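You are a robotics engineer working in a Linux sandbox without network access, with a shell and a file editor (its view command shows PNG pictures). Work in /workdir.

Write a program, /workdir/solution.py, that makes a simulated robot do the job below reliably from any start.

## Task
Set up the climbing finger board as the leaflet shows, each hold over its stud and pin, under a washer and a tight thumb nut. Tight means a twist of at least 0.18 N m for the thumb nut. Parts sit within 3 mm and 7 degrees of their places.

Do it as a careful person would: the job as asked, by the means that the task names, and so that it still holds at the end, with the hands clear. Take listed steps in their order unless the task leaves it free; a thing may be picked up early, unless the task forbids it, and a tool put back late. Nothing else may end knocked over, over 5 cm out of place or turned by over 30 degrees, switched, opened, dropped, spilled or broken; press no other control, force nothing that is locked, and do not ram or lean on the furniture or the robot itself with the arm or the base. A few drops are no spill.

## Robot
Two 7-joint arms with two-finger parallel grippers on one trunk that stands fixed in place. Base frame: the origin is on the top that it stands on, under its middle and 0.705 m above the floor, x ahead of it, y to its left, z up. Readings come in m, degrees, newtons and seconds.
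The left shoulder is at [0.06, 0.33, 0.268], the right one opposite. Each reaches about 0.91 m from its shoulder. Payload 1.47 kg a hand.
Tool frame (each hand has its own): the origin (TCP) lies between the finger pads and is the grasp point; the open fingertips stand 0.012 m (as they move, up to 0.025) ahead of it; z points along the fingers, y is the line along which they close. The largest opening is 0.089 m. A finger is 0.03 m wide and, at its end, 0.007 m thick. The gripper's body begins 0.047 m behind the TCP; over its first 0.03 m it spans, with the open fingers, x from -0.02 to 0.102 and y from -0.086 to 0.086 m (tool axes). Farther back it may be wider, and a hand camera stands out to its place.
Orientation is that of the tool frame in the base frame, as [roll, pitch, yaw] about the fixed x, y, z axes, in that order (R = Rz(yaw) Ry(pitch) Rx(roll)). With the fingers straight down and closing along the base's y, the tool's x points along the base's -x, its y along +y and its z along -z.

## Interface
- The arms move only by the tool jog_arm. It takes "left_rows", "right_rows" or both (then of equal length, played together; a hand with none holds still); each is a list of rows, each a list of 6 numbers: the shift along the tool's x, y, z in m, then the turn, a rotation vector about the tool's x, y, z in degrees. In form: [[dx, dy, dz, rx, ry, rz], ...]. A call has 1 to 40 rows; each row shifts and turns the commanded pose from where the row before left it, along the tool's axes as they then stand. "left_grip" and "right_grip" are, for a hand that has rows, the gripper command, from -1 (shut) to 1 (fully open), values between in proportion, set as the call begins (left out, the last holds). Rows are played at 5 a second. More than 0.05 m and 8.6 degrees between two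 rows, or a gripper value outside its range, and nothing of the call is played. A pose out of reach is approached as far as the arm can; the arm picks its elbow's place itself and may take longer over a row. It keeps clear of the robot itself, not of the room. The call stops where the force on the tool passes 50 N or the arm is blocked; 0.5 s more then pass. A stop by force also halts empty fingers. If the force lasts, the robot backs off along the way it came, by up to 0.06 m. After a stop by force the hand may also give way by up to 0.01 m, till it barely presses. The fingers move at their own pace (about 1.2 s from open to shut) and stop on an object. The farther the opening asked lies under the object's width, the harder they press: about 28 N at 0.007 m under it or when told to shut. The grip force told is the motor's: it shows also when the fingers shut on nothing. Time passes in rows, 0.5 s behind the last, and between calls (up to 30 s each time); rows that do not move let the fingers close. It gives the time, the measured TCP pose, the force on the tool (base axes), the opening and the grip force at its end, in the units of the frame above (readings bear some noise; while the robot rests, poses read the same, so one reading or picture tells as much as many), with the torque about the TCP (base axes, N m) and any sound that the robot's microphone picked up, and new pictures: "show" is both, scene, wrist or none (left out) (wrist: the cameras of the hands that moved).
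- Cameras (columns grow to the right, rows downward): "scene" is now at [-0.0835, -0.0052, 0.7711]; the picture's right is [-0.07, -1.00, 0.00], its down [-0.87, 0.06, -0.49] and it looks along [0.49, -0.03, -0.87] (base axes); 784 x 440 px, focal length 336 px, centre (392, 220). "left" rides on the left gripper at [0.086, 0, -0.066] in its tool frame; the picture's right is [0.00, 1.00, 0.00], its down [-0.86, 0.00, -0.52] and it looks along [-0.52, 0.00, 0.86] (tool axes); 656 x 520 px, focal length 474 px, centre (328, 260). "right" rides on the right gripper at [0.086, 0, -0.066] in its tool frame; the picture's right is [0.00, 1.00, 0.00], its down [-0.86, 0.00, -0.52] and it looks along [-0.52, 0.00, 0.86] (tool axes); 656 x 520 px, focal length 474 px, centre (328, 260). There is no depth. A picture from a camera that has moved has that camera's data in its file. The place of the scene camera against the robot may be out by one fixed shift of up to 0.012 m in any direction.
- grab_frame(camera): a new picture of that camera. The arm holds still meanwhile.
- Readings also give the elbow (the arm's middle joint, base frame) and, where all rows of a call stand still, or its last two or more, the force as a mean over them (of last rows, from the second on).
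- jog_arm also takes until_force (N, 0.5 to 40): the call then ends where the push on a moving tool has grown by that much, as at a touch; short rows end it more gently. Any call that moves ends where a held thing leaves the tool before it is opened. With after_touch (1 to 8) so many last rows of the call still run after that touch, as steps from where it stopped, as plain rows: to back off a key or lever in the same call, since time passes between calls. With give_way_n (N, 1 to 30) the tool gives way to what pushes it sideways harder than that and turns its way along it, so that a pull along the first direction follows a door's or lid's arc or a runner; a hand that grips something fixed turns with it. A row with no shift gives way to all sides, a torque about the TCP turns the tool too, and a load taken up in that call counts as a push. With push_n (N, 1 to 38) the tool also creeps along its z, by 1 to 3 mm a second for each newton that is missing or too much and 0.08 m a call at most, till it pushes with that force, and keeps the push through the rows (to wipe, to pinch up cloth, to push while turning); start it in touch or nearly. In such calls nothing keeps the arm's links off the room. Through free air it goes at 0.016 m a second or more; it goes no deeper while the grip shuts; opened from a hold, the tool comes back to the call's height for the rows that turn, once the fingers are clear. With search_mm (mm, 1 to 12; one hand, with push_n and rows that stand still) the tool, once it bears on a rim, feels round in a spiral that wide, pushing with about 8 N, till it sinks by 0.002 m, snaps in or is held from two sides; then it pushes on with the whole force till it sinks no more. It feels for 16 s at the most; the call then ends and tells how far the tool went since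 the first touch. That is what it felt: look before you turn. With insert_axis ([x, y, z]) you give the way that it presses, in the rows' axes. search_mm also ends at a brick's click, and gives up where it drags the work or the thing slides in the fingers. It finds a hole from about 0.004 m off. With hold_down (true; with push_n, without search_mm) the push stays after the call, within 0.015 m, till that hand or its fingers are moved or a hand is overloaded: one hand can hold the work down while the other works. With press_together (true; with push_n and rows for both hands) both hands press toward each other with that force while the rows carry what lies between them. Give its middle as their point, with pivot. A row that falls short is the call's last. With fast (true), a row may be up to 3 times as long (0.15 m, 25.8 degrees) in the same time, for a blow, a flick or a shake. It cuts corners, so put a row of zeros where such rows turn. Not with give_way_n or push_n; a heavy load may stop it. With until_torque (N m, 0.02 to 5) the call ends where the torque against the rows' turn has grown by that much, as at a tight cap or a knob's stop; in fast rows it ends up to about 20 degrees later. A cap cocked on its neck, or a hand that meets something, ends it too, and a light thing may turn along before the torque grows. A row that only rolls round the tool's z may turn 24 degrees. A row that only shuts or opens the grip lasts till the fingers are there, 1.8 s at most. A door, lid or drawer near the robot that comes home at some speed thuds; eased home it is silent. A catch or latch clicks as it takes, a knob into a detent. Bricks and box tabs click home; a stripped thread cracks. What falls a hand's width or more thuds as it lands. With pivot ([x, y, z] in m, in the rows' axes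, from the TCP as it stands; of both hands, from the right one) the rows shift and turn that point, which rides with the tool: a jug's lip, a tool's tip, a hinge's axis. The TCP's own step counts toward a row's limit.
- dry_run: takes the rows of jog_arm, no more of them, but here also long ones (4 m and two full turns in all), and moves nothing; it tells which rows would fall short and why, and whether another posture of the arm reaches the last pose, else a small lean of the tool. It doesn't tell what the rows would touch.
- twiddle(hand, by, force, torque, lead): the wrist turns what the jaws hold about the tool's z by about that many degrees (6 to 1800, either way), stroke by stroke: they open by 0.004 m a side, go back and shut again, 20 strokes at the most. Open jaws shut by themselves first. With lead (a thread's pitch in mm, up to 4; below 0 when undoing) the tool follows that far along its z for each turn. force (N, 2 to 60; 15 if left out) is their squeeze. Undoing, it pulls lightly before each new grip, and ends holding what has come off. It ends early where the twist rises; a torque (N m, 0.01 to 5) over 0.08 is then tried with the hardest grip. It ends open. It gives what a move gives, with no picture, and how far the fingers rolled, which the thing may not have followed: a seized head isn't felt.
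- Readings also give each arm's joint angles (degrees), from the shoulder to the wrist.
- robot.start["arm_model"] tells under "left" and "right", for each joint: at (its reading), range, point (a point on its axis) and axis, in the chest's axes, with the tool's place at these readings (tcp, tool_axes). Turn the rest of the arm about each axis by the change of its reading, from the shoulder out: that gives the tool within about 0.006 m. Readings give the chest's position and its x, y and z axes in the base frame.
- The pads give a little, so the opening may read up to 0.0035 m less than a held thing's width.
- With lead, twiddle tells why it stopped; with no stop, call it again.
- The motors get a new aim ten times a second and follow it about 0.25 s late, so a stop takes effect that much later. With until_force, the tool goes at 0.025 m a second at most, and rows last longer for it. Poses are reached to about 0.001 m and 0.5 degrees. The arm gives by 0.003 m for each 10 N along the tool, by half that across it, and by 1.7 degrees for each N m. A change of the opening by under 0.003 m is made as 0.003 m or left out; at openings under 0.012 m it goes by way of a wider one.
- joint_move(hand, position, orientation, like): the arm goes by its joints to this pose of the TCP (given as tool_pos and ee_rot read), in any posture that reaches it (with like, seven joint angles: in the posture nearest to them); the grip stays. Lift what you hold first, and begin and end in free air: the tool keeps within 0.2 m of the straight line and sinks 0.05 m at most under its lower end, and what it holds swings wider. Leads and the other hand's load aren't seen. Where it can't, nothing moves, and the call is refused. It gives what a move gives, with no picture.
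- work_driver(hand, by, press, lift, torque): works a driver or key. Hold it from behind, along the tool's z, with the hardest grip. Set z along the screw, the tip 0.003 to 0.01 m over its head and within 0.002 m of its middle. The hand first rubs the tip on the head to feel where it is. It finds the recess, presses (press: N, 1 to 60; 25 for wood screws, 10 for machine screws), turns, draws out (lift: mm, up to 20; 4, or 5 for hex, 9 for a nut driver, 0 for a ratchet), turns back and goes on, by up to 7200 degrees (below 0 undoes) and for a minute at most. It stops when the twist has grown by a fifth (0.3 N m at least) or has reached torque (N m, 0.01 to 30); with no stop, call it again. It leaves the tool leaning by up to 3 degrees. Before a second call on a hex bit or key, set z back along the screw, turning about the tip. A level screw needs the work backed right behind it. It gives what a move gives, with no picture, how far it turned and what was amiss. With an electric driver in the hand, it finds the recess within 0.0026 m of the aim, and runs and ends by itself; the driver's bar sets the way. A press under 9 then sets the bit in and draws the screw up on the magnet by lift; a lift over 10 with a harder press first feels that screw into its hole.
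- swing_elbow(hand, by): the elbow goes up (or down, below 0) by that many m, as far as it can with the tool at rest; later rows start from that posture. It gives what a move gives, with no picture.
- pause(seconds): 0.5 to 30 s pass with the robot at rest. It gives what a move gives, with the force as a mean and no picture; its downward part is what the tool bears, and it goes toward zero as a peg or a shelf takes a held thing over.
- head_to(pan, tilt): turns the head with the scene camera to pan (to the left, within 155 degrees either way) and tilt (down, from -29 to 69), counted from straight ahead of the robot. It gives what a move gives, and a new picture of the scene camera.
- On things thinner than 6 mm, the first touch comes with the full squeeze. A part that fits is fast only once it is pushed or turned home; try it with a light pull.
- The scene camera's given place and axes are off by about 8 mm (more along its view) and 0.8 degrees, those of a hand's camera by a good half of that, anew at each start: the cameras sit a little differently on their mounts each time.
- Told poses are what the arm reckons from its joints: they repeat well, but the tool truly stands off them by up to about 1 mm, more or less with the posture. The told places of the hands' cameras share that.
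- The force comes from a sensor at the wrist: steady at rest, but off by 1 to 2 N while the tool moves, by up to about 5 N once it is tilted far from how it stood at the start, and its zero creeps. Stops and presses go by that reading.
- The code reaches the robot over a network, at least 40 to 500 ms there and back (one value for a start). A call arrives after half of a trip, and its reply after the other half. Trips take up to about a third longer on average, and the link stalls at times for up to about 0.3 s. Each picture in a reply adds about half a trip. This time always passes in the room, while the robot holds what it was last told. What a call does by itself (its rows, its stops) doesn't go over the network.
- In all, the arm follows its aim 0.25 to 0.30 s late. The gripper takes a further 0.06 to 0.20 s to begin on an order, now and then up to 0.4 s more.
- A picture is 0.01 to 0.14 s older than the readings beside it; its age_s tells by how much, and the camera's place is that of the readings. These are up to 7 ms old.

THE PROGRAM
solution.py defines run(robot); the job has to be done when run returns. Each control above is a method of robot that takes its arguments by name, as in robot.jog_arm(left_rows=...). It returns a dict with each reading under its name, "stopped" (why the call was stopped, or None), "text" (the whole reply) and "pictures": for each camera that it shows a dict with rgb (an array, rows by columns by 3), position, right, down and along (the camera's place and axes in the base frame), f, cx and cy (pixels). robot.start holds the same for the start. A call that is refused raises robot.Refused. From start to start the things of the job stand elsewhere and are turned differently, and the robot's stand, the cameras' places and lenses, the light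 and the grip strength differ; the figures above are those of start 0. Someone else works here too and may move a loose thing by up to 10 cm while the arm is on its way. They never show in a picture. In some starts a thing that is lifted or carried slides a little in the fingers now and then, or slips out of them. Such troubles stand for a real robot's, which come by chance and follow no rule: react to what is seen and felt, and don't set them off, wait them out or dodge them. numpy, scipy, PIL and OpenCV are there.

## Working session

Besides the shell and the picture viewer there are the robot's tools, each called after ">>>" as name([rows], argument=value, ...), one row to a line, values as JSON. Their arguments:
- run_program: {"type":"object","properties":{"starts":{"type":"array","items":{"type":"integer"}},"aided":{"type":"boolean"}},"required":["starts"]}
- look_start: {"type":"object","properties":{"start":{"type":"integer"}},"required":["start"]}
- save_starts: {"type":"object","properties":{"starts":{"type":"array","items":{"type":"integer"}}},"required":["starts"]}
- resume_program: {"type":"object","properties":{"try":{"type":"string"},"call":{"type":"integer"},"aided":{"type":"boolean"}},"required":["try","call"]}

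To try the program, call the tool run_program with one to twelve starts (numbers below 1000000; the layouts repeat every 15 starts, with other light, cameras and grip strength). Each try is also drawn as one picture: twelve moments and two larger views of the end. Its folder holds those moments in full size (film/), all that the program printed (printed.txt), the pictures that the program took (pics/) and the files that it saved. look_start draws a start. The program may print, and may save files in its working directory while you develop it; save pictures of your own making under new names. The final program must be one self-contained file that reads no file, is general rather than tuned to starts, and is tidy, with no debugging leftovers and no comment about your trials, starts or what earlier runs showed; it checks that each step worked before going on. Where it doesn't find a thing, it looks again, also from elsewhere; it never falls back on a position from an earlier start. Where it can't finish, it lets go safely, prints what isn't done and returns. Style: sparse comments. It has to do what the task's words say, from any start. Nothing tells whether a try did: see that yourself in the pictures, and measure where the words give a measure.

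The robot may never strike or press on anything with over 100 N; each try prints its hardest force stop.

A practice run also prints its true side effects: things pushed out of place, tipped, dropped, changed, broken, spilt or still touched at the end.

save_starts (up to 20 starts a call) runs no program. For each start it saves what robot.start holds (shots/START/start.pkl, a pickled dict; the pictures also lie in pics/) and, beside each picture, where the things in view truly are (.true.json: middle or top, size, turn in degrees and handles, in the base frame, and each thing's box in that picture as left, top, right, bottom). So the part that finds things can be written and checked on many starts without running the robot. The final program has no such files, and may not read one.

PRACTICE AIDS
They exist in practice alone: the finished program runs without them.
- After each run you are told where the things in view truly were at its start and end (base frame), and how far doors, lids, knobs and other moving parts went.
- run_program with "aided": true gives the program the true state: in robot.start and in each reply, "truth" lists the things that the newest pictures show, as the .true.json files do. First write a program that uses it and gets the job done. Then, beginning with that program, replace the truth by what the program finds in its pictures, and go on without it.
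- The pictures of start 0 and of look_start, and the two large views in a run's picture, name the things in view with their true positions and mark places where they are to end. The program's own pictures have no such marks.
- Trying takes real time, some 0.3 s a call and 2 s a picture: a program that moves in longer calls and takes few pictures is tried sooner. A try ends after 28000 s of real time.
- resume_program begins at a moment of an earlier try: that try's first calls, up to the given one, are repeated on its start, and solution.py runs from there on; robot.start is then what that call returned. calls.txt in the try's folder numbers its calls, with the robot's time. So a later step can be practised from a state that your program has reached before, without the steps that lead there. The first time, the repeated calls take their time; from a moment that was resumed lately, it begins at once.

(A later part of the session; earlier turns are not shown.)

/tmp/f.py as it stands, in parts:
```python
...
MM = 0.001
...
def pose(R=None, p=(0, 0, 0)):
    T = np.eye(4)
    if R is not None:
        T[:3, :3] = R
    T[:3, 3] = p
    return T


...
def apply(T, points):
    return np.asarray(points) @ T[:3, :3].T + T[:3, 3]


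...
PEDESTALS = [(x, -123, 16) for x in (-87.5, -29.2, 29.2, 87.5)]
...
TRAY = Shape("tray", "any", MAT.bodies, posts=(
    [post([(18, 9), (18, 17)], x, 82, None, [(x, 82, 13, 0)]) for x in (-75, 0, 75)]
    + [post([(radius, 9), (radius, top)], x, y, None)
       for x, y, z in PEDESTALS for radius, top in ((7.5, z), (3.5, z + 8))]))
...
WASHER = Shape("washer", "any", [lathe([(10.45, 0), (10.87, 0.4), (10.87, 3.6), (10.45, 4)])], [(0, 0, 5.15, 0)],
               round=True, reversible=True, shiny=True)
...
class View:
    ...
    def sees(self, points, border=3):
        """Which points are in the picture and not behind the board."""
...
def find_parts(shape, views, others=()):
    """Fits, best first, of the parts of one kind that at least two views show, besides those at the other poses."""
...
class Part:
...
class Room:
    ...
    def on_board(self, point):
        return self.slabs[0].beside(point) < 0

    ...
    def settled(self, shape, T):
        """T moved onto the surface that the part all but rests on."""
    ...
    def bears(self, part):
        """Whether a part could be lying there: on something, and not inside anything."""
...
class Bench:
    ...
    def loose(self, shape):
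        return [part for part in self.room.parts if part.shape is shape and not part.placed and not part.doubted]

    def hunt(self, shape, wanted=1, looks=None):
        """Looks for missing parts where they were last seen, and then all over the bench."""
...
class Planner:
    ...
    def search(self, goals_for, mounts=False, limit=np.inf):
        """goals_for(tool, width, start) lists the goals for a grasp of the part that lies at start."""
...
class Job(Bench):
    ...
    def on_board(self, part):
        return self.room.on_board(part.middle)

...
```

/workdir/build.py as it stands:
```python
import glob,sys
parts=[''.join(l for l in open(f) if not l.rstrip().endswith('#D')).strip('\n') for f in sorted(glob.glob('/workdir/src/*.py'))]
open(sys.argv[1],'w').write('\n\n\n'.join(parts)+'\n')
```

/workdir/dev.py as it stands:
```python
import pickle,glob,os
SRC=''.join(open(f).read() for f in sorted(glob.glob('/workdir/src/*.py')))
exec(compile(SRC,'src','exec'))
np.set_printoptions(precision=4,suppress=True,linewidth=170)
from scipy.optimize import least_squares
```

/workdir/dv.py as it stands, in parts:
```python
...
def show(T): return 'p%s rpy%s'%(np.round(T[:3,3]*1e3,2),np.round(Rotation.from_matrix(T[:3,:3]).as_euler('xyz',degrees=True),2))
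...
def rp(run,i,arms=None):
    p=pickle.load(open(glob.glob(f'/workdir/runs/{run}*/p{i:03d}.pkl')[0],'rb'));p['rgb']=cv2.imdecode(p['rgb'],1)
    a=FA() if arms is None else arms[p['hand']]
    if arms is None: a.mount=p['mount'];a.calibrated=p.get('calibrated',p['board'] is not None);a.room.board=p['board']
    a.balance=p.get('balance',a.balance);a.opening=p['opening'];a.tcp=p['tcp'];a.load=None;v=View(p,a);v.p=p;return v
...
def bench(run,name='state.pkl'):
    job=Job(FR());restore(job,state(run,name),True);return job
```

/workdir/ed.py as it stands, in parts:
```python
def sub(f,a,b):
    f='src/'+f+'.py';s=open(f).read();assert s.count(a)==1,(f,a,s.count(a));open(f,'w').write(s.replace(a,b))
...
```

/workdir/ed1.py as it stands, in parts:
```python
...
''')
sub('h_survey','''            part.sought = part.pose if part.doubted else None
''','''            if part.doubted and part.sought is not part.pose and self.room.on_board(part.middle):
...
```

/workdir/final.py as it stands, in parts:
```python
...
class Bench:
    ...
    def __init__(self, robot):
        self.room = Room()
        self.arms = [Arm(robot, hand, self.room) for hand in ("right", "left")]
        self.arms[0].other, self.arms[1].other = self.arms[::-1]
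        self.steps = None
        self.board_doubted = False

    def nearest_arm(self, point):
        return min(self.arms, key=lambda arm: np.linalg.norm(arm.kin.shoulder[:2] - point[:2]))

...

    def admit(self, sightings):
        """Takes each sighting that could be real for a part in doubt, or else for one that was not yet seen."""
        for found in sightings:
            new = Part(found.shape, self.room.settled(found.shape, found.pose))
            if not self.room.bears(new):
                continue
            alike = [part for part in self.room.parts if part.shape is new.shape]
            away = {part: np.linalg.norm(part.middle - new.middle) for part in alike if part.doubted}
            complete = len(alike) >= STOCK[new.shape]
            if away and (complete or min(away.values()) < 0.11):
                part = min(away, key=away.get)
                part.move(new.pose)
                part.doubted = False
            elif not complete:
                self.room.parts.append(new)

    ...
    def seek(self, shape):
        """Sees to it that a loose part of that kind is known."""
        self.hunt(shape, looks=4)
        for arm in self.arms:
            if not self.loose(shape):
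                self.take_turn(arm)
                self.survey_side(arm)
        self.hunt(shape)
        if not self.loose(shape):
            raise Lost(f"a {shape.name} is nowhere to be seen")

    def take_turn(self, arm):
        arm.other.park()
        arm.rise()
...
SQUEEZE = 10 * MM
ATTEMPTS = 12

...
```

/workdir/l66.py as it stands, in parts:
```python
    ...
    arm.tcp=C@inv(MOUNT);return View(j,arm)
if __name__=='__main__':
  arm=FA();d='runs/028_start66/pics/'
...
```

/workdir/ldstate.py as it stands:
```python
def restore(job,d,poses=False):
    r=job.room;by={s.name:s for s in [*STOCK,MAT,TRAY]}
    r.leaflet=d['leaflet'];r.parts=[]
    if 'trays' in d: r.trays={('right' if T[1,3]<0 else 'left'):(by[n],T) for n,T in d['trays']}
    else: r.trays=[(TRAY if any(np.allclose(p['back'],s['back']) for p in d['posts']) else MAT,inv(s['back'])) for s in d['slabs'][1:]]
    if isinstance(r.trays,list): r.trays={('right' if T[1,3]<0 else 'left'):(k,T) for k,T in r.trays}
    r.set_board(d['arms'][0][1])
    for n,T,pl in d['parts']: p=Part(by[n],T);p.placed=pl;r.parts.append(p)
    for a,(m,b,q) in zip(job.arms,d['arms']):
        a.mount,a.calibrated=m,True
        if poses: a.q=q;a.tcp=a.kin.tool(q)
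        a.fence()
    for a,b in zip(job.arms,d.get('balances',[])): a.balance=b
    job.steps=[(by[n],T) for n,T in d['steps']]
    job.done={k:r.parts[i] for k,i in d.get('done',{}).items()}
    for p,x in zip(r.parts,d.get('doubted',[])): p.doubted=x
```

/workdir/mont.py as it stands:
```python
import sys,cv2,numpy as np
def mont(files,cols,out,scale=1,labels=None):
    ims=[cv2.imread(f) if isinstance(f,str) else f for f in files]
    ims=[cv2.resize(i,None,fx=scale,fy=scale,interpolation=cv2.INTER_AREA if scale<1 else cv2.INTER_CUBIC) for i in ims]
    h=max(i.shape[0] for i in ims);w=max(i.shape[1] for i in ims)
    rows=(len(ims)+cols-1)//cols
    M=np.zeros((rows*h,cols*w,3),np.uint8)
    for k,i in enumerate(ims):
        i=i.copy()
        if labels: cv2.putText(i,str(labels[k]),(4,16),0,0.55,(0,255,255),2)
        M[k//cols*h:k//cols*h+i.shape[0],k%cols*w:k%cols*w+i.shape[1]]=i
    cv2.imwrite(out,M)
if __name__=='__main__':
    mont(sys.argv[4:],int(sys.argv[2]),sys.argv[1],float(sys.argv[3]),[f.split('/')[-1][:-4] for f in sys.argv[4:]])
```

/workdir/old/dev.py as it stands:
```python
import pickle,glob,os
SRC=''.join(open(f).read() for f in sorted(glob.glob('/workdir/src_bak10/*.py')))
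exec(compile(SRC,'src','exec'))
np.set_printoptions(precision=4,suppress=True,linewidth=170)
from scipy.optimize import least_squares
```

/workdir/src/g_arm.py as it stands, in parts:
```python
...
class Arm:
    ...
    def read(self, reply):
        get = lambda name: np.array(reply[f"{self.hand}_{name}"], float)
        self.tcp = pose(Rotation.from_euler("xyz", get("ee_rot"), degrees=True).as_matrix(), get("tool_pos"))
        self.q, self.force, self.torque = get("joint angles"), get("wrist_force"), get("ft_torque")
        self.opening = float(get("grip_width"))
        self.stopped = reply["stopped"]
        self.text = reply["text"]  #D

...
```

View /workdir/v/a.png

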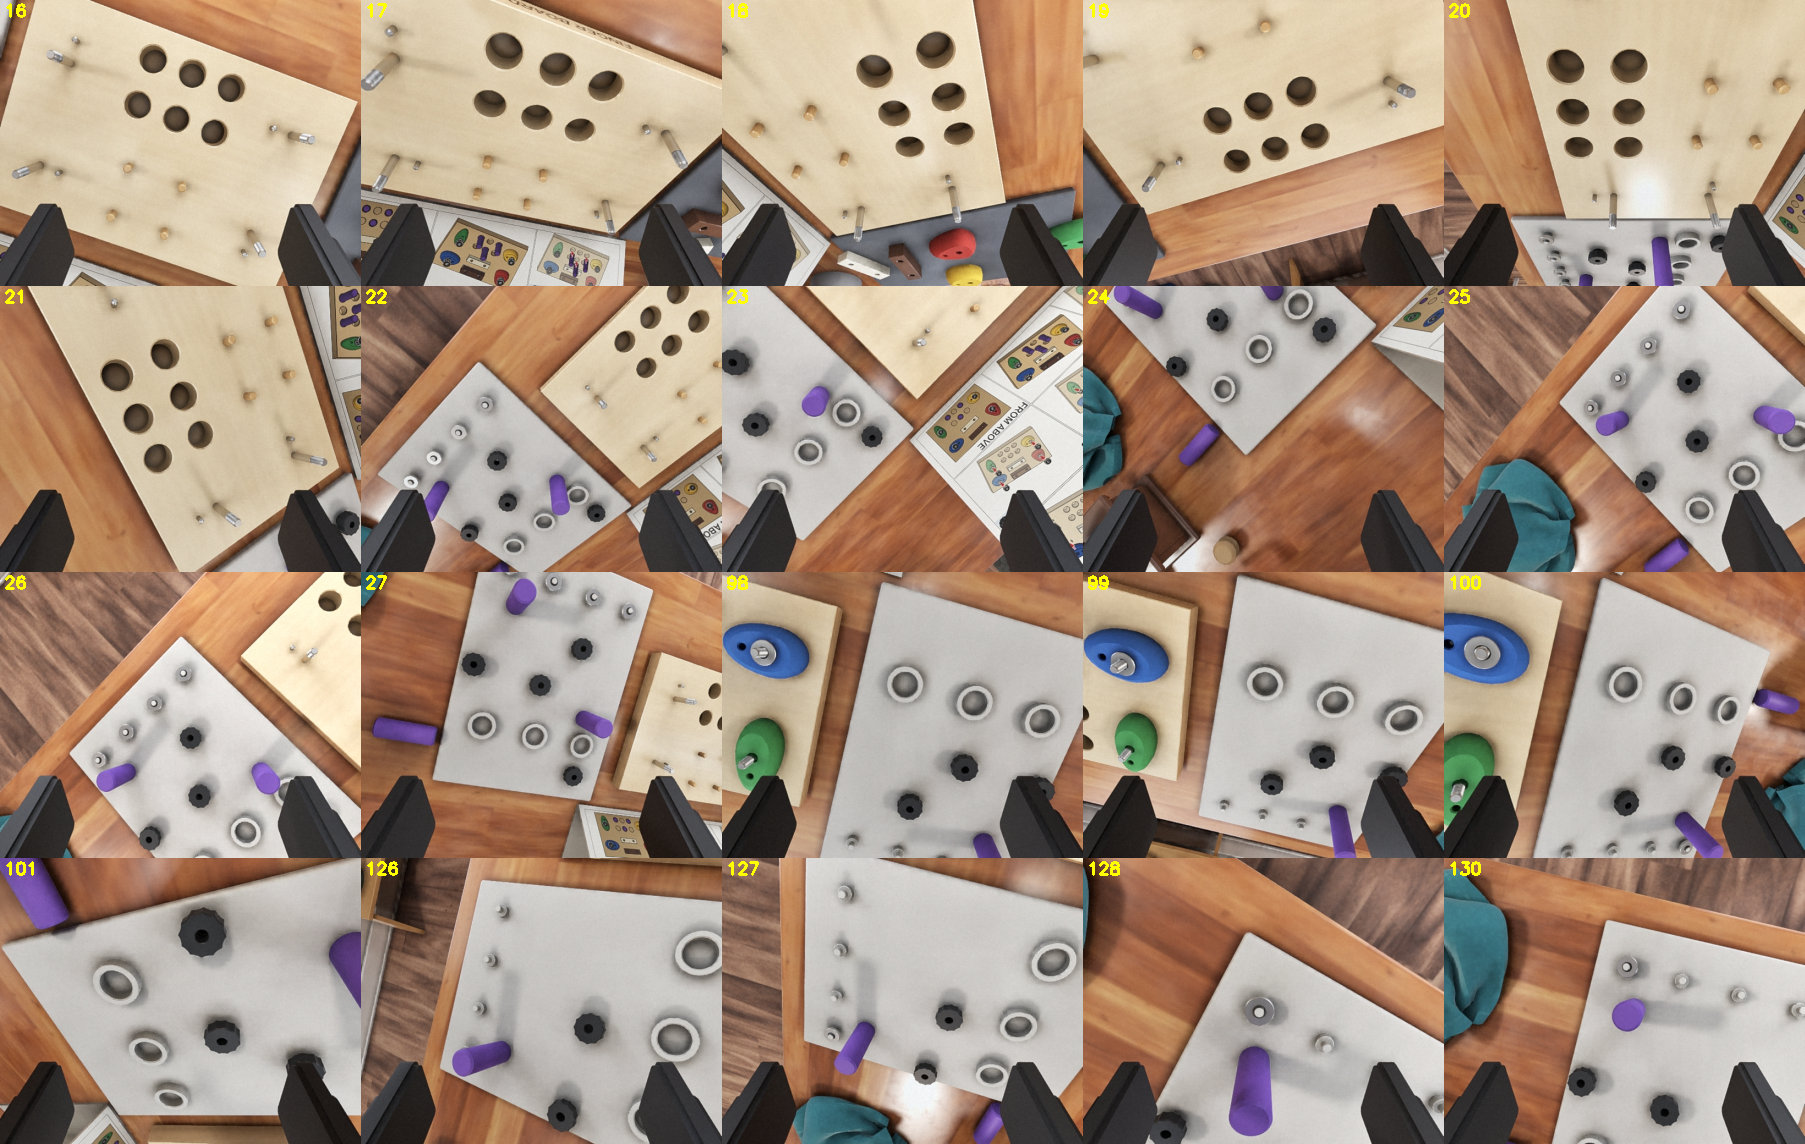

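```bash
cd /workdir; cat > w4.py <<'E'
exec(open('dv.py').read())
run='037_start106'
job=bench(run,'state0.pkl')
room=job.room
for p in room.parts:
    if p.shape is WASHER: print('known',p.middle*1e3)
for ids in (range(10,16),range(22,28),range(83,86),range(98,101),range(102,105),range(107,110),range(115,118),range(125,128)):
    V=[rp(run,i) for i in ids]
    print(list(ids),[v.p['hand'] for v in V])
    for f in find_parts(WASHER,V):
        T=room.settled(WASHER,f.pose)
        print('   ',show(f.pose),'sc %.2f h %.2f seen %.2f'%(f.score,f.holes,f.seen),room.bears(Part(WASHER,T)),sum(v.sees(f.pose[:3,3]) for v in V))
E
python w4.py; grep -h "track washer" runs/0[23]*_start*/log.txt | awk '{print $7,$12,$14}' | tr -d ']' | awk '{z=$1+0; k=(z<13)?"low":(z<20)?"ped":"high"; n[k]++; s[k]=s[k]" "$2} END{for(k in n) print k,n[k], (k=="ped"?"":s[k])}'
```

```text
known [  -2.6469 -304.4735    5.1033]
known [724.5926 189.9677  17.9059]
known [765.6717 231.185   17.912 ]
known [683.4567 148.6998  17.8998]
[10, 11, 12, 13, 14, 15] ['right', 'right', 'right', 'right', 'right', 'right']
    p[  -2.03 -304.46    6.53] rpy[ -0.89 -17.82   4.42] sc 0.57 h 0.77 seen 1.00 True 2
    p[211.82 181.27   0.79] rpy[-0. -0. 20.] sc 0.57 h 0.69 seen 0.92 False 2
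    p[440.36  69.88  21.22] rpy[  8.37 -20.15  -9.8 ] sc 0.59 h 0.52 seen 0.54 False 0
[22, 23, 24, 25, 26, 27] ['left', 'left', 'left', 'left', 'left', 'left']
    p[724.71 189.97  15.65] rpy[ 0.    0.   -8.47] sc 0.81 h 0.86 seen 1.00 True 4
    p[765.67 231.1   15.8 ] rpy[ 0.  -0.  -8.9] sc 0.79 h 0.84 seen 0.98 True 4
    p[683.71 148.7   15.43] rpy[ 0.   -0.   12.38] sc 0.75 h 0.85 seen 1.00 True 4
    p[373.99 279.37  31.8 ] rpy[ 0.    0.   17.24] sc 0.74 h 0.79 seen 1.00 False 2
    p[659.31 312.85  21.48] rpy[  0.     0.   -21.06] sc 0.55 h 0.98 seen 1.00 True 6
    p[726.12 374.32  21.69] rpy[ 0.   -0.   35.89] sc 0.56 h 0.93 seen 1.00 True 5
    p[401.45 344.28  48.85] rpy[-14.88  -8.26   0.85] sc 0.60 h 0.79 seen 1.00 False 3
    p[349.43 297.66  46.98] rpy[ -0.    -0.   -13.89] sc 0.58 h 0.76 seen 0.72 False 2
    p[806.59 272.07  15.77] rpy[ 0.   -0.    5.43] sc 0.61 h 0.68 seen 0.89 True 4
    p[484.79  37.09  50.54] rpy[ -0.    -0.   -59.66] sc 0.62 h 0.31 seen 0.50 False 1
[83, 84, 85] ['left', 'left', 'left']
    p[545.74 300.37  14.42] rpy[-0.    0.   -1.09] sc 0.57 h 0.54 seen 1.00 True 3
[98, 99, 100] ['left', 'left', 'left']
    p[457.02 210.69  48.36] rpy[-0.   -0.    1.07] sc 0.77 h 0.80 seen 1.00 True 3
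    p[707.75 366.73  24.33] rpy[ 4.12  9.99 -8.04] sc 0.64 h 0.65 seen 0.52 True 1
[102, 103, 104] ['left', 'left', 'left']
    p[550.63 306.32  26.41] rpy[-16.84  25.62 -10.58] sc 0.70 h 0.65 seen 0.77 True 2
    p[807.05 272.69  16.08] rpy[-0.    0.   13.12] sc 0.61 h 0.71 seen 1.00 True 3
[107, 108, 109] ['left', 'left', 'left']
    p[457.04 211.47  48.3 ] rpy[-0.   -0.   -1.27] sc 0.85 h 0.79 seen 1.00 True 3
    p[544.93 303.19  21.75] rpy[ 14.64 -19.23  -1.27] sc 0.58 h 0.54 seen 1.00 True 3
[115, 116, 117] ['left', 'left', 'left']
    p[456.72 210.79  49.52] rpy[ 0.   -0.   -5.59] sc 0.86 h 0.80 seen 1.00 True 3
    p[680.04 231.29  21.96] rpy[ -0.07 -13.55   2.14] sc 0.73 h 0.98 seen 1.00 True 3
    p[440.79  68.67  23.15] rpy[ 12.66 -11.4   -1.03] sc 0.82 h 0.61 seen 0.19 False 0
    p[664.56 307.15  22.08] rpy[-0.    0.   12.09] sc 0.58 h 0.98 seen 1.00 True 3
    p[418.49 330.34  17.99] rpy[  0.     0.   -39.69] sc 0.58 h 0.82 seen 1.00 False 3
    p[549.82 294.78  20.63] rpy[-0.   -0.   -6.49] sc 0.57 h 0.60 seen 1.00 True 3
    p[474.11  35.06  21.14] rpy[-3.47  0.61 -6.31] sc 0.62 h 0.47 seen 0.42 False 0
    p[601.7  347.82  20.85] rpy[ 0.   -0.    9.74] sc 0.55 h 0.47 seen 1.00 True 3
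[125, 126, 127] ['left', 'left', 'left']
    p[875.85 383.03   5.72] rpy[ 0.   -0.   -5.97] sc 0.56 h 0.67 seen 0.77 False 2
    p[811.63 268.76  18.22] rpy[ 0.   -0.   -6.28] sc 0.56 h 0.62 seen 1.00 True 3
low 569  4.7 9.1 9.8 10.2 -25.3 -23.0 -20.3 -20.2 -33.3 -33.0 -18.9 -17.8 1.0 -3.2 22.1 23.7 10.9 8.7 -8.5 -9.7 -11.4 -11.6 -20.6 -16.8 3.0 1.5 -30.8 -31.0 5.6 2.5 3.5 0.7 8.6 9.7 -13.6 -15.5 -1.2 0.9 1.0 2.8 -5.7 -2.2 -13.7 -13.7 -4.1 -5.2 -6.3 -5.8 -19.5 -13.4 -39.6 -38.4 -0.5 0.5 9.5 6.9 -18.3 -18.9 -6.9 -6.2 -37.5 -37.5 19.0 18.7 -8.9 -6.9 -27.5 -28.5 2.2 0.6 10.1 10.7 8.2 9.6 10.1 7.8 -25.9 -25.6 -3.7 -7.6 -22.9 -23.3 -19.5 -20.1 -28.4 -29.3 -0.9 -0.8 34.5 39.7 14.5 16.5 -17.1 -15.7 28.7 25.4 9.7 8.2 6.4 8.7 9.1 9.4 12.6 13.1 -11.4 -12.6 -15.6 -14.7 -26.3 -21.7 -46.8 -40.7 -7.2 -7.3 14.8 14.1 8.1 8.2 -0.5 5.6 -21.1 -16.7 -7.8 -6.8 -5.3 -8.8 21.6 12.7 -14.8 -9.7 7.1 10.9 -4.7 -5.2 -51.0 -55.5 -9.7 -8.4 -0.7 0.4 -22.2 -20.1 -36.0 -38.3 -11.7 -11.9 -1.8 -4.7 -25.7 -29.4 -26.0 -25.9 0.9 2.0 -21.6 -25.1 31.3 27.3 -38.5 -34.4 26.6 27.4 -2.9 -4.2 -37.2 -37.6 2.8 8.2 -24.0 -23.4 19.7 24.9 -15.7 -14.6 -2.9 -6.6 -18.0 -14.4 -1.5 1.0 -7.1 -7.4 -7.8 -7.1 -8.9 -8.4 5.4 3.7 11.3 8.9 12.2 14.2 -20.5 -18.9 21.4 22.0 0.4 -1.6 0.5 -4.1 9.0 9.7 -17.1 -12.8 -0.5 1.5 4.3 7.8 17.5 18.4 -14.3 -8.2 -7.5 -7.1 -11.4 -7.3 -18.4 -18.8 -3.2 -5.6 3.5 1.8 5.7 9.4 18.7 19.7 -27.8 -28.9 2.8 2.3 14.9 13.8 -17.9 -15.1 -8.4 -7.7 -10.7 -11.1 -12.9 -6.9 -10.3 -11.9 -5.5 -6.0 -8.0 -9.8 -5.6 -5.9 -5.3 -5.9 -6.3 -4.2 -3.4 -1.3 -1.9 0.3 0.6 3.4 -3.3 -0.9 -2.9 -0.7 0.7 0.0 2.5 -0.8 -1.7 0.4 0.6 -2.0 5.2 -0.4 1.0 -0.1 -5.6 -2.6 -2.7 3.0 -0.6 -0.6 -1.1 1.1 -3.1 -0.2 -0.4 2.0 0.2 2.6 2.0 1.6 -5.0 -4.1 4.1 0.5 -4.0 -2.2 -1.3 0.7 1.5 0.9 1.7 0.4 2.0 0.5 0.7 0.3 -1.9 3.9 0.5 1.3 1.7 1.1 0.5 -1.4 -0.9 -2.9 1.8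 -1.0 0.7 -3.5 -3.6 0.3 0.2 -3.0 -1.1 -0.9 0.2 -1.8 -0.4 -0.0 -3.5 -0.6 -2.4 -0.1 0.2 -3.0 -3.9 -1.1 0.6 1.3 -0.1 0.5 2.7 1.3 1.9 2.0 1.7 0.4 -3.3 1.4 -7.5 -0.7 -1.4 -0.8 0.3 0.3 0.2 -0.4 -0.6 -5.6 -3.3 -1.2 -3.8 -1.3 -1.6 0.6 0.1 0.2 1.3 -2.3 -2.7 -2.2 -0.0 33.8 34.0 1.8 -1.7 -0.9 -1.3 -1.3 2.9 -1.3 1.3 1.5 1.5 0.1 0.6 -2.2 -1.5 -0.6 -2.7 -2.2 0.3 -0.2 2.1 -1.0 -0.9 -1.0 1.4 0.3 2.3 -1.2 -0.2 -0.9 -1.5 -0.6 -1.8 -3.6 -6.2 2.5 2.3 0.9 2.7 -16.8 -17.9 -0.2 0.3 -1.6 1.5 0.4 -0.8 -1.7 -1.8 -1.0 -6.1 1.9 1.4 -45.6 -45.3 -2.1 1.2 -1.0 -0.1 -0.7 4.2 1.9 -1.4 6.7 5.2 0.3 1.8 1.8 2.5 -3.1 0.6 -2.9 0.8 4.9 4.8 3.5 4.0 -2.8 -1.1 -3.3 2.8 0.1 4.1 -1.3 -4.7 -1.0 -2.7 -0.4 2.4 0.4 -0.8 0.6 2.8 -2.0 3.6 -0.7 0.8 2.5 1.7 -2.3 2.1 0.1 -2.4 -0.1 -1.2 1.5 1.8 -0.5 0.9 3.1 3.2 1.9 4.7 -0.4 -2.6 1.4 -2.6 -2.9 -2.2 0.4 0.1 -1.5 -2.0 1.6 -0.6 1.1 1.7 0.8 1.8 -8.4 -10.9 -11.7 -3.3 1.0 2.1 -4.4 -7.9 -4.5 -3.6 -3.5 -2.2 -0.3 -0.1 0.3 -0.3 0.3 2.0 1.7 -1.3 0.0 -0.8 -1.6 -1.7 0.0 -1.6 0.8 -1.1 -0.4 -3.4 1.0 -0.3 -0.8 -0.6 -0.6 2.0 -0.6 -0.1 -2.3 -2.3 1.9 -0.3 -2.0 -4.1 0.7 1.5 0.8 0.7 -1.4 -1.6 1.1 -1.3 0.1 0.8 -1.1 -1.2 -2.6 -0.3 1.9 1.5 -2.6 -2.9 -2.1 -0.2 -1.8 0.4
```

```bash
cd /workdir; cat > w5.py <<'E'
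import re,glob
for f in sorted(glob.glob('runs/0[123]*_start*/log.txt')):
    for l in open(f):
        m=re.search(r'track washer p\[(\S+) (\S+) (\S+)\] r\[(\S+) (\S+) (\S+)\] sc (\S+) h (\S+)',l)
        if m:
            x,y,z,a,b,c,sc,h=map(float,m.groups())
            if not 14<z<19.5 or abs(a)+abs(b)>3: print(f[5:-8],l.split(']')[0],x,y,z,a,b,sc,h)
        elif 'TROUBLE' in l and 'washer' in l: print(f[5:-8],l.strip())
E
python w5.py; grep -n "WASHER =" -A3 src/c_shapes.py; grep -n "PEDESTALS" src/*.py
```

```text
016_start16 [241 p67 t458 c88 764.8 231.1 13.3 -0.0 -0.0 0.91 0.93
016_start16 [243 p68 t462 c88 765.0 231.3 13.7 -0.0 -0.0 0.75 0.83
016_start16 [304 p84 t599 c130 673.6 235.9 19.9 0.0 -0.0 0.0 0.0
016_start16 [304 p84 t599 c130] TROUBLE the washer is not where it was
016_start17 [282 p76 t508 c83 806.1 273.3 11.2 0.0 -0.0 0.71 0.62
016_start17 [302 p80 t537 c84] TROUBLE the washer does not go home
016_start17 [322 p85 t576 c87 253.6 -67.3 8.3 -0.0 -0.0 0.8 0.66
016_start17 [324 p86 t580 c87 253.3 -67.4 8.9 0.0 -0.0 0.88 0.85
016_start18 [267 p73 t465 c87 804.8 269.3 11.7 0.0 -0.0 0.7 0.55
016_start19 [269 p73 t500 c86 806.5 271.8 13.1 -0.0 -0.0 0.82 0.85
016_start19 [308 p85 t553 c92 581.9 138.2 25.6 -0.0 -0.0 0.82 0.8
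016_start19 [310 p86 t556 c92 582.2 138.4 26.3 0.0 -0.0 0.84 0.87
016_start20 [315 p84 t558 c90] TROUBLE the washer does not go home
016_start20 [335 p89 t598 c93 259.3 -69.8 7.6 -0.0 -0.0 0.8 0.63
016_start20 [337 p90 t602 c93 259.0 -70.0 8.3 -0.0 -0.0 0.89 0.85
016_start21 [292 p80 t494 c89 763.5 231.7 13.7 -0.0 -0.0 0.85 0.98
016_start21 [336 p93 t570 c105 805.8 273.0 14.0 -0.0 -0.0 0.84 0.98
016_start21 [338 p94 t574 c105 804.8 274.2 11.0 -0.0 -0.0 0.7 0.69
016_start21 [350 p98 t597 c111 805.9 271.7 10.9 0.0 0.0 0.96 1.0
016_start21 [352 p99 t601 c111 805.5 271.8 10.0 0.0 0.0 0.83 0.8
016_start22 [249 p67 t455 c82 763.9 230.2 13.5 -0.0 -0.0 0.88 0.94
016_start22 [270 p72 t487 c85 805.6 270.6 13.5 0.0 -0.0 0.87 0.98
016_start22 [272 p73 t492 c85 805.4 270.5 13.7 -0.0 -0.0 0.7 0.68
016_start22 [292 p77 t517 c87] TROUBLE the washer does not go home
016_start22 [314 p86 t547 c95 575.7 150.1 25.0 -0.0 0.0 0.86 0.82
016_start22 [316 p87 t551 c95 576.4 150.4 26.7 -0.0 0.0 0.86 0.89
016_start23 [374 p110 t807 c131 575.3 125.2 28.4 -0.0 -0.0 0.28 0.31
016_start23 [374 p110 t807 c131] TROUBLE the washer is not where it was
016_start24 [271 p76 t528 c96 765.3 231.1 13.9 0.0 -0.0 0.86 0.86
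016_start24 [294 p81 t566 c99 810.2 274.7 9.8 0.0 -0.0 0.28 0.29
016_start24 [294 p81 t566 c99] TROUBLE the washer is not where it was
018_start26 [214 p59 t428 c77 682.5 148.5 13.9 -0.0 -0.0 0.89 0.99
018_start26 [328 p75 t577 c88 765.2 231.8 14.0 0.0 -0.0 0.89 0.97
018_start26 [384 p82 t651 c92 806.2 272.7 13.6 -0.0 0.0 0.93 0.98
018_start27 [419 p82 t630 c85] TROUBLE the washer does not go home
018_start27 [433 p86 t654 c93 574.6 151.9 25.9 0.0 -0.0 0.86 0.82
018_start27 [435 p87 t658 c93 574.5 151.9 25.8 -0.0 0.0 0.87 0.89
018_start28 [380 p81 t677 c99 805.5 271.2 13.9 0.0 -0.0 0.65 0.58
018_start28 [430 p85 t746 c101] TROUBLE the washer does not go home
018_start28 [453 p90 t788 c103 256.3 -60.8 9.7 0.0 0.0 0.63 0.37
018_start28 [455 p91 t792 c103 256.3 -60.8 10.0 0.0 0.0 0.72 0.6
018_start29 [289 p67 t542 c87] TROUBLE the washer is not where it was
018_start32 [378 p79 t584 c89 805.5 271.5 13.7 -0.0 -0.0 0.85 0.89
018_start34 [431 p83 t739 c86] TROUBLE the washer does not go home
018_start35 [395 p105 t697 c106 802.7 271.6 20.7 -0.0 -0.0 0.24 0.31
018_start35 [395 p105 t697 c106] TROUBLE the washer is not where it was
018_start35 [463 p118 t790 c116 681.1 146.9 17.8 -24.7 25.4 0.41 0.51
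018_start35 [472 p119 t801 c117 681.2 147.0 17.3 -21.3 23.5 0.38 0.47
024_start31 [361 p82 t539 c78] TROUBLE no grasp reaches the washer
026_start39 [537 p131 t828 c108] TROUBLE a washer is nowhere to be seen
026_start46 [339 p76 t522 c70] TROUBLE no grasp reaches the washer
027_start51 [377 p83 t642 c74] TROUBLE the fingers missed the washer
027_start61 [365 p82 t559 c79 803.1 271.3 24.8 0.0 0.0 0.23 0.32
027_start61 [365 p82 t559 c79] TROUBLE the washer is not where it was
027_start61 [387 p87 t587 c83] TROUBLE the fingers missed the washer
027_start61 [416 p92 t623 c87] TROUBLE the fingers missed the washer
027_start61 [448 p97 t662 c92] TROUBLE the fingers missed the washer
027_start61 [478 p102 t698 c96] TROUBLE the fingers missed the washer
027_start61 [504 p107 t736 c102] TROUBLE the washer is not where it was
027_start61 [536 p112 t781 c108] TROUBLE the fingers missed the washer
027_start67 [495 p117 t780 c105] TROUBLE a washer is nowhere to be seen
029_start87 [405 p88 t601 c82] TROUBLE the washer is not where it was
031_start15 [443 p91 t596 c65] TROUBLE the washer slipped out of the fingers
031_start15 [454 p95 t611 c68 713.8 210.5 8.3 -0.0 -0.0 0.74 0.71
031_start15 [463 p96 t621 c68 714.0 210.8 8.8 0.0 0.0 0.86 0.91
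031_start17 [403 p83 t616 c70] TROUBLE the washer slipped out of the fingers
031_start17 [411 p86 t632 c75] TROUBLE no grasp reaches the washer
031_start17 [444 p95 t694 c83] TROUBLE no grasp reaches the washer
031_start17 [452 p98 t711 c86] TROUBLE no grasp reaches the washer
031_start17 [459 p101 t724 c89] TROUBLE no grasp reaches the washer
031_start17 [467 p104 t737 c92] TROUBLE no grasp reaches the washer
031_start17 [474 p107 t749 c95] TROUBLE no grasp reaches the washer
031_start17 [481 p110 t763 c98] TROUBLE no grasp reaches the washer
031_start17 [489 p113 t778 c101] TROUBLE no grasp reaches the washer
031_start17 [497 p116 t792 c104] TROUBLE no grasp reaches the washer
031_start17 [505 p119 t807 c107] TROUBLE no grasp reaches the washer
031_start19 [311 p71 t514 c62] TROUBLE the washer slipped out of the fingers
031_start19 [320 p75 t529 c66 628.1 195.1 8.3 -0.0 -0.0 0.83 0.9
031_start19 [328 p76 t538 c66 628.3 195.2 8.5 -0.0 -0.0 0.87 0.91
031_start22 [409 p83 t625 c71] TROUBLE the washer slipped out of the fingers
031_start22 [438 p87 t656 c74 614.2 188.8 8.5 0.0 0.0 0.87 0.92
031_start22 [440 p88 t660 c75 614.1 189.0 9.1 0.0 0.0 0.93 0.98
031_start24 [359 p86 t641 c87] TROUBLE the washer slipped out of the fingers
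031_start24 [375 p93 t668 c92 499.6 197.6 26.8 0.0 -0.0 0.77 0.78
031_start24 [381 p94 t675 c92 499.5 197.4 26.8 0.0 0.0 0.85 0.92
031_start26 [281 p65 t499 c56] TROUBLE the washer slipped out of the fingers
031_start26 [290 p69 t511 c58 485.7 97.6 26.2 -0.0 -0.0 0.84 0.9
031_start26 [292 p70 t514 c58 485.6 97.3 26.5 -0.0 0.0 0.91 0.93
033_start17 [357 p83 t631 c106] TROUBLE the washer slipped out of the fingers
033_start17 [394 p87 t671 c110 490.4 260.8 -0.1 -0.0 0.0 0.74 0.87
033_start17 [402 p88 t680 c110 490.6 261.2 0.3 -0.0 -0.0 0.84 0.92
033_start19 [476 p104 t779 c105] TROUBLE the washer slipped out of the fingers
033_start19 [538 p114 t857 c111 520.4 239.0 -0.0 -0.0 -0.0 0.92 0.89
033_start19 [540 p115 t862 c111 520.4 239.1 -0.3 -0.0 0.0 0.93 0.89
033_start22 [418 p102 t737 c104] TROUBLE the washer slipped out of the fingers
033_start22 [551 p123 t909 c117] TROUBLE no grasp reaches the washer
033_start22 [606 p132 t1010 c125] TROUBLE no grasp reaches the washer
033_start22 [643 p142 t1087 c134 630.3 124.0 -0.1 -0.0 0.0 0.77 0.75
033_start22 [651 p143 t1096 c134 630.5 124.1 0.4 0.0 -0.0 0.86 0.9
033_start23 [416 p94 t840 c95] TROUBLE the washer slipped out of the fingers
033_start23 [468 p103 t925 c104] TROUBLE no grasp reaches the washer
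033_start23 [539 p112 t1058 c114] TROUBLE no grasp reaches the washer
033_start23 [548 p116 t1074 c117 640.5 116.6 -0.1 0.0 0.0 0.74 0.75
033_start23 [557 p117 t1087 c117 640.9 116.7 0.8 -0.0 -0.0 0.82 0.89
037_start106 [340 p78 t594 c83] TROUBLE no grasp reaches the washer
037_start106 [418 p98 t788 c142] TROUBLE no grasp reaches the washer
037_start106 [428 p102 t808 c148 706.1 364.8 24.3 0.0 -0.0 0.06 0.05
037_start106 [428 p102 t808 c148] TROUBLE the washer is not where it was
037_start106 [437 p106 t825 c150 552.1 307.1 26.2 -15.6 24.5 0.35 0.41
037_start106 [439 p107 t828 c150 551.6 307.1 26.3 -21.2 25.1 0.27 0.29
037_start106 [439 p107 t828 c150] TROUBLE the washer is not where it was
037_start106 [449 p111 t844 c154 546.1 302.2 21.7 7.9 -22.0 0.45 0.38
037_start106 [451 p112 t848 c154 546.3 302.6 21.7 7.9 -21.0 0.4 0.32
037_start106 [454 p112 t854 c154] TROUBLE the fingers missed the washer
037_start106 [515 p125 t975 c183 679.6 231.3 21.9 0.0 -0.0 0.0 0.0
037_start106 [515 p125 t975 c183] TROUBLE the washer is not where it was
037_start106 [539 p130 t1014 c192] TROUBLE the fingers missed the washer
135:WASHER = Shape("washer", "any", [lathe([(10.45, 0), (10.87, 0.4), (10.87, 3.6), (10.45, 4)])], [(0, 0, 5.15, 0)],
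136-               round=True, reversible=True, shiny=True)
137-NUT = Shape("thumb nut", "black",
138-            [lathe([(14.2, 4.5), (14.7, 5), (14.7, 15.5), (14.4, 16)], circle(1, 6) @ turn(2, a)) for a in (0, 30)]
src/c_shapes.py:115:PEDESTALS = [(x, -123, 16) for x in (-87.5, -29.2, 29.2, 87.5)]
src/c_shapes.py:120:       for x, y, z in PEDESTALS for radius, top in ((7.5, z), (3.5, z + 8))]))
src/f_room.py:118:                for top in apply(place, np.array(PEDESTALS) * MM)]
```

```bash
cd /workdir; cp -r src src_bak13; cat ed.py; cat ldstate.py; python - <<'E'
exec(open('ed.py').read())
sub('h_survey','''        self.board_doubted = False

    def nearest_arm''','''        self.board_doubted = False
        self.wary = True    # of things that only look like washers

    def nearest_arm''')
sub('h_survey','''    def admit(self, sightings):
        """Takes each sighting that could be real for a part in doubt, or else for one that was not yet seen."""
        for found in sightings:
            new = Part(found.shape, self.room.settled(found.shape, found.pose))
            if not self.room.bears(new):
                continue
''','''    def lookalike(self, found):
        """Whether a washer is faint and seems perched beside the board, as the top of a nut or of a tray ring is."""
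        lying = found.pose[2, 2] > 0.99 and self.room.settled(found.shape, found.pose) is not found.pose
        return found.shape is WASHER and found.score < 0.75 and not lying and not self.room.on_board(found.pose[:3, 3])

    def admit(self, sightings):
        """Takes each sighting that could be real for a part in doubt, or else for one that was not yet seen."""
        for found in sightings:
            new = Part(found.shape, self.room.settled(found.shape, found.pose))
            if not self.room.bears(new) or self.wary and self.lookalike(found):
                continue
''')
sub('h_survey','''        self.hunt(shape)
        if not self.loose(shape):
            raise Lost''','''        self.hunt(shape)
        if shape is WASHER and not self.loose(shape):
            self.wary = False
            self.hunt(shape)
        if not self.loose(shape):
            raise Lost''')
sub('j_job','ATTEMPTS = 12','ATTEMPTS = 16')
E
cat > w6.py <<'E'
exec(open('dv.py').read())
import re
from multiprocessing import Pool
def one(d):
    run=d.split('/')[1]
    try:
        job=bench(run,'state0.pkl')
    except Exception as e: return run,repr(e)
    ends=[int(re.search(r' p(\d+) ',l).group(1)) for l in open(d+'/log.txt') if '] trays' in l][:2]
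    out=[]
    job.room.parts=[p for p in job.room.parts if p.shape is not WASHER]
    for e in ends:
        V=[rp(run,i) for i in range(e-6,e)]
        for f in find_parts(WASHER,V):
            T=job.room.settled(WASHER,f.pose)
            if job.room.bears(Part(WASHER,T)):
                ped=any(np.linalg.norm(T[:3,3]-apply(pl,np.array(q)*MM))<3*MM for k,pl in job.room.trays.values() if k is TRAY for q in PEDESTALS)
                out.append('%s%s%.2f'%('P' if ped else 'off(%d,%d,%d)'%tuple(T[:3,3]*1e3),'-skip' if job.lookalike(f) else '',f.score))
    return run,' '.join(out)
if __name__=='__main__':
    ds=sorted(glob.glob('runs/037_start*')+glob.glob('runs/029_start*')+glob.glob('runs/033_start*'))
    with Pool(os.cpu_count()) as p:
        for r in p.imap(one,ds): print(*r,flush=True)
E
nproc; OMP_NUM_THREADS=1 timeout 550 python w6.py
```

```text
def sub(f,a,b):
    f='src/'+f+'.py';s=open(f).read();assert s.count(a)==1,(f,a,s.count(a));open(f,'w').write(s.replace(a,b))
def between(f,a,b,new):
    f='src/'+f+'.py';s=open(f).read();assert s.count(a)==1,(f,a,s.count(a));i=s.index(a);j=s.index(b,i) if b else len(s);open(f,'w').write(s[:i]+new+s[j:])
def restore(job,d,poses=False):
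    r=job.room;by={s.name:s for s in [*STOCK,MAT,TRAY]}
    r.leaflet=d['leaflet'];r.parts=[]
    if 'trays' in d: r.trays={('right' if T[1,3]<0 else 'left'):(by[n],T) for n,T in d['trays']}
    else: r.trays=[(TRAY if any(np.allclose(p['back'],s['back']) for p in d['posts']) else MAT,inv(s['back'])) for s in d['slabs'][1:]]
    if isinstance(r.trays,list): r.trays={('right' if T[1,3]<0 else 'left'):(k,T) for k,T in r.trays}
    r.set_board(d['arms'][0][1])
    for n,T,pl in d['parts']: p=Part(by[n],T);p.placed=pl;r.parts.append(p)
    for a,(m,b,q) in zip(job.arms,d['arms']):
        a.mount,a.calibrated=m,True
        if poses: a.q=q;a.tcp=a.kin.tool(q)
        a.fence()
    for a,b in zip(job.arms,d.get('balances',[])): a.balance=b
    job.steps=[(by[n],T) for n,T in d['steps']]
    job.done={k:r.parts[i] for k,i in d.get('done',{}).items()}
    for p,x in zip(r.parts,d.get('doubted',[])): p.doubted=x
2
029_start66 P0.74 P0.72 P0.67 P0.67
029_start72 P0.83 P0.83 P0.81 P0.72 off(741,125,12)-skip0.60
029_start73 P0.76 P0.74 P0.72 P0.72 off(503,403,13)-skip0.58
029_start74 P0.78 P0.79 P0.76 P0.74
029_start78 P0.82 P0.79 P0.80 P0.80 off(563,348,20)-skip0.56
029_start81 P0.82 P0.82 P0.79 P0.77
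029_start83 P0.82 P0.85 P0.81 P0.77 off(501,64,30)0.55
029_start84 P0.85 P0.84 P0.81 P0.80 off(703,324,21)-skip0.55
029_start85 P0.79 P0.75 P0.75 P0.74
029_start86 P0.72 P0.71 P0.65 P0.60
029_start87 P0.81 P0.74 P0.75 P0.69 off(741,126,12)-skip0.59
029_start88 P0.74 P0.75 P0.69 P0.64 off(503,402,14)-skip0.56
033_start17 P0.81 P0.79 P0.79 P0.77 off(778,159,13)-skip0.59
033_start19 P0.77 P0.70 P0.70 P0.71
033_start22 P0.80 P0.83 P0.80 P0.80 off(721,421,14)-skip0.61
033_start23 P0.77 P0.73 P0.70 P0.71
037_start102 P0.81 P0.81 P0.79 P0.70
037_start103 P0.86 P0.87 P0.85 P0.83 off(703,253,21)-skip0.55 off(544,300,8)0.57
037_start104 P0.85 P0.84 P0.82 P0.81 off(649,493,13)-skip0.58 off(727,373,20)-skip0.55 off(651,404,11)-skip0.57 off(544,298,12)-skip0.59
037_start105 P0.76 P0.72 P0.69 P0.70 off(651,408,12)-skip0.56
037_start106 off(-2,-304,3)-skip0.57 P0.81 P0.79 P0.75 off(659,312,21)-skip0.55 off(726,374,21)-skip0.56 P0.61
037_start107 P0.81 P0.75 P0.72 P0.74 off(820,215,14)-skip0.58
037_start108 P0.83 P0.78 P0.78 P0.77 off(562,347,19)-skip0.56
037_start109 P0.82 P0.82 P0.79 P0.77 off(757,143,15)-skip0.58 off(649,412,8)0.56 off(546,305,12)-skip0.55
037_start110 P0.73 P0.74 P0.73 P0.71 off(782,360,16)-skip0.57 off(598,357,11)-skip0.57
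037_start111 P0.81 P0.80 P0.77 P0.76 off(800,189,5)-skip0.55 off(502,66,32)0.57
037_start112 P0.73 P0.76 P0.72 P0.72
037_start113 P0.82 P0.81 P0.82 P0.80 off(711,95,13)-skip0.58 off(547,304,12)-skip0.56
```

```bash
cd /workdir; cp final.py final_v2.py; python build.py final.py; awk 'length>120' final.py; python -m pyflakes final.py 2>/dev/null | head; python -c "import ast;ast.parse(open('final.py').read())"; grep -n -E "note\(|save_state|#D|open\(|pickle|truth|print\(" final.py; wc -l final.py; sed -n 1,40p final.py; diff final_v2.py final.py; cp final.py solution.py
```

```text
2493:        print(f"Stopped: {trouble}. Not done: {job.undone()}.")
2497:        print(f"The arms are not parked: {trouble}.")
2497 final.py
"""Sets up the climbing finger board as its leaflet shows."""
from dataclasses import dataclass, field
from functools import lru_cache
from itertools import takewhile

import cv2
import numpy as np
from scipy import ndimage
from scipy.spatial import ConvexHull, cKDTree
from scipy.spatial.transform import Rotation

MM = 0.001
UP = np.array([0.0, 0.0, 1.0])


class Trouble(Exception):
    """A step went wrong in a way that a fresh attempt may mend."""


class Refusal(Trouble):
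    """A move was not made at all."""


class Lost(Trouble):
    """A part cannot be found or reached."""


# ---------------------------------------------------------------- geometry

def turn(axis, degrees):
    """Rotation about a coordinate axis; takes arrays of angles."""
    a = np.radians(degrees)
    i, j = (axis + 1) % 3, (axis + 2) % 3
    R = np.zeros(np.shape(a) + (3, 3))
    R[..., axis, axis] = 1
    R[..., i, i] = R[..., j, j] = np.cos(a)
    R[..., j, i] = np.sin(a)
    R[..., i, j] = -np.sin(a)
    return R

1261a1262,1276
>     def taut(self, goal, count, lift):
>         """A way to the goal in that many pieces, each of which ends with the tool over the straight line."""
>         start, end, way = self.tcp[:3, 3], self.kin.tool(goal)[:3, 3], [self.q]
>         for k in range(1, count):
>             q = way[-1] + (goal - way[-1]) / (count - k + 1)
>             T = pose(self.kin.tool(q)[:3, :3], start + (end - start) * k / count)
>             way.append(self.kin.follow(q[None], shifted(self.raised(T, self.load, self.grip), UP * lift), 4)[0, -1])
>         return way[1:] + [goal]
> 
>     def exposure(self, way):
>         """How high and how far off the straight line a way goes; a part that slips there may leave the bench."""
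>         p = self.kin.frames(np.vstack([np.linspace(a, b, 9) for a, b in zip([self.q] + way, way)]))[0][:, 7]
>         track = p * (1, 1, 0)
>         return 2 * to_segment(track, track[0], track[-1] + 1e-9).max() + p[:, 2].max() + 0.015 * len(way)
> 
1277a1293,1295
>         if self.load:
>             ways += [self.taut(goal, count, by) for count in (2, 3, 5) for by in (0.01, 0.04, 0.08)]
>             ways.sort(key=self.exposure)
1511a1530
>         self.wary = True    # of things that only look like washers
1668a1688,1692
>     def lookalike(self, found):
>         """Whether a washer is faint and seems perched beside the board, as the top of a nut or of a tray ring is."""
>         lying = found.pose[2, 2] > 0.99 and self.room.settled(found.shape, found.pose) is not found.pose
>         return found.shape is WASHER and found.score < 0.75 and not lying and not self.room.on_board(found.pose[:3, 3])
> 
1673c1697
<             if not self.room.bears(new):
---
>             if not self.room.bears(new) or self.wary and self.lookalike(found):
1735a1760,1762
>         if shape is WASHER and not self.loose(shape):
>             self.wary = False
>             self.hunt(shape)
2028c2055
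< ATTEMPTS = 12
---
> ATTEMPTS = 16
```

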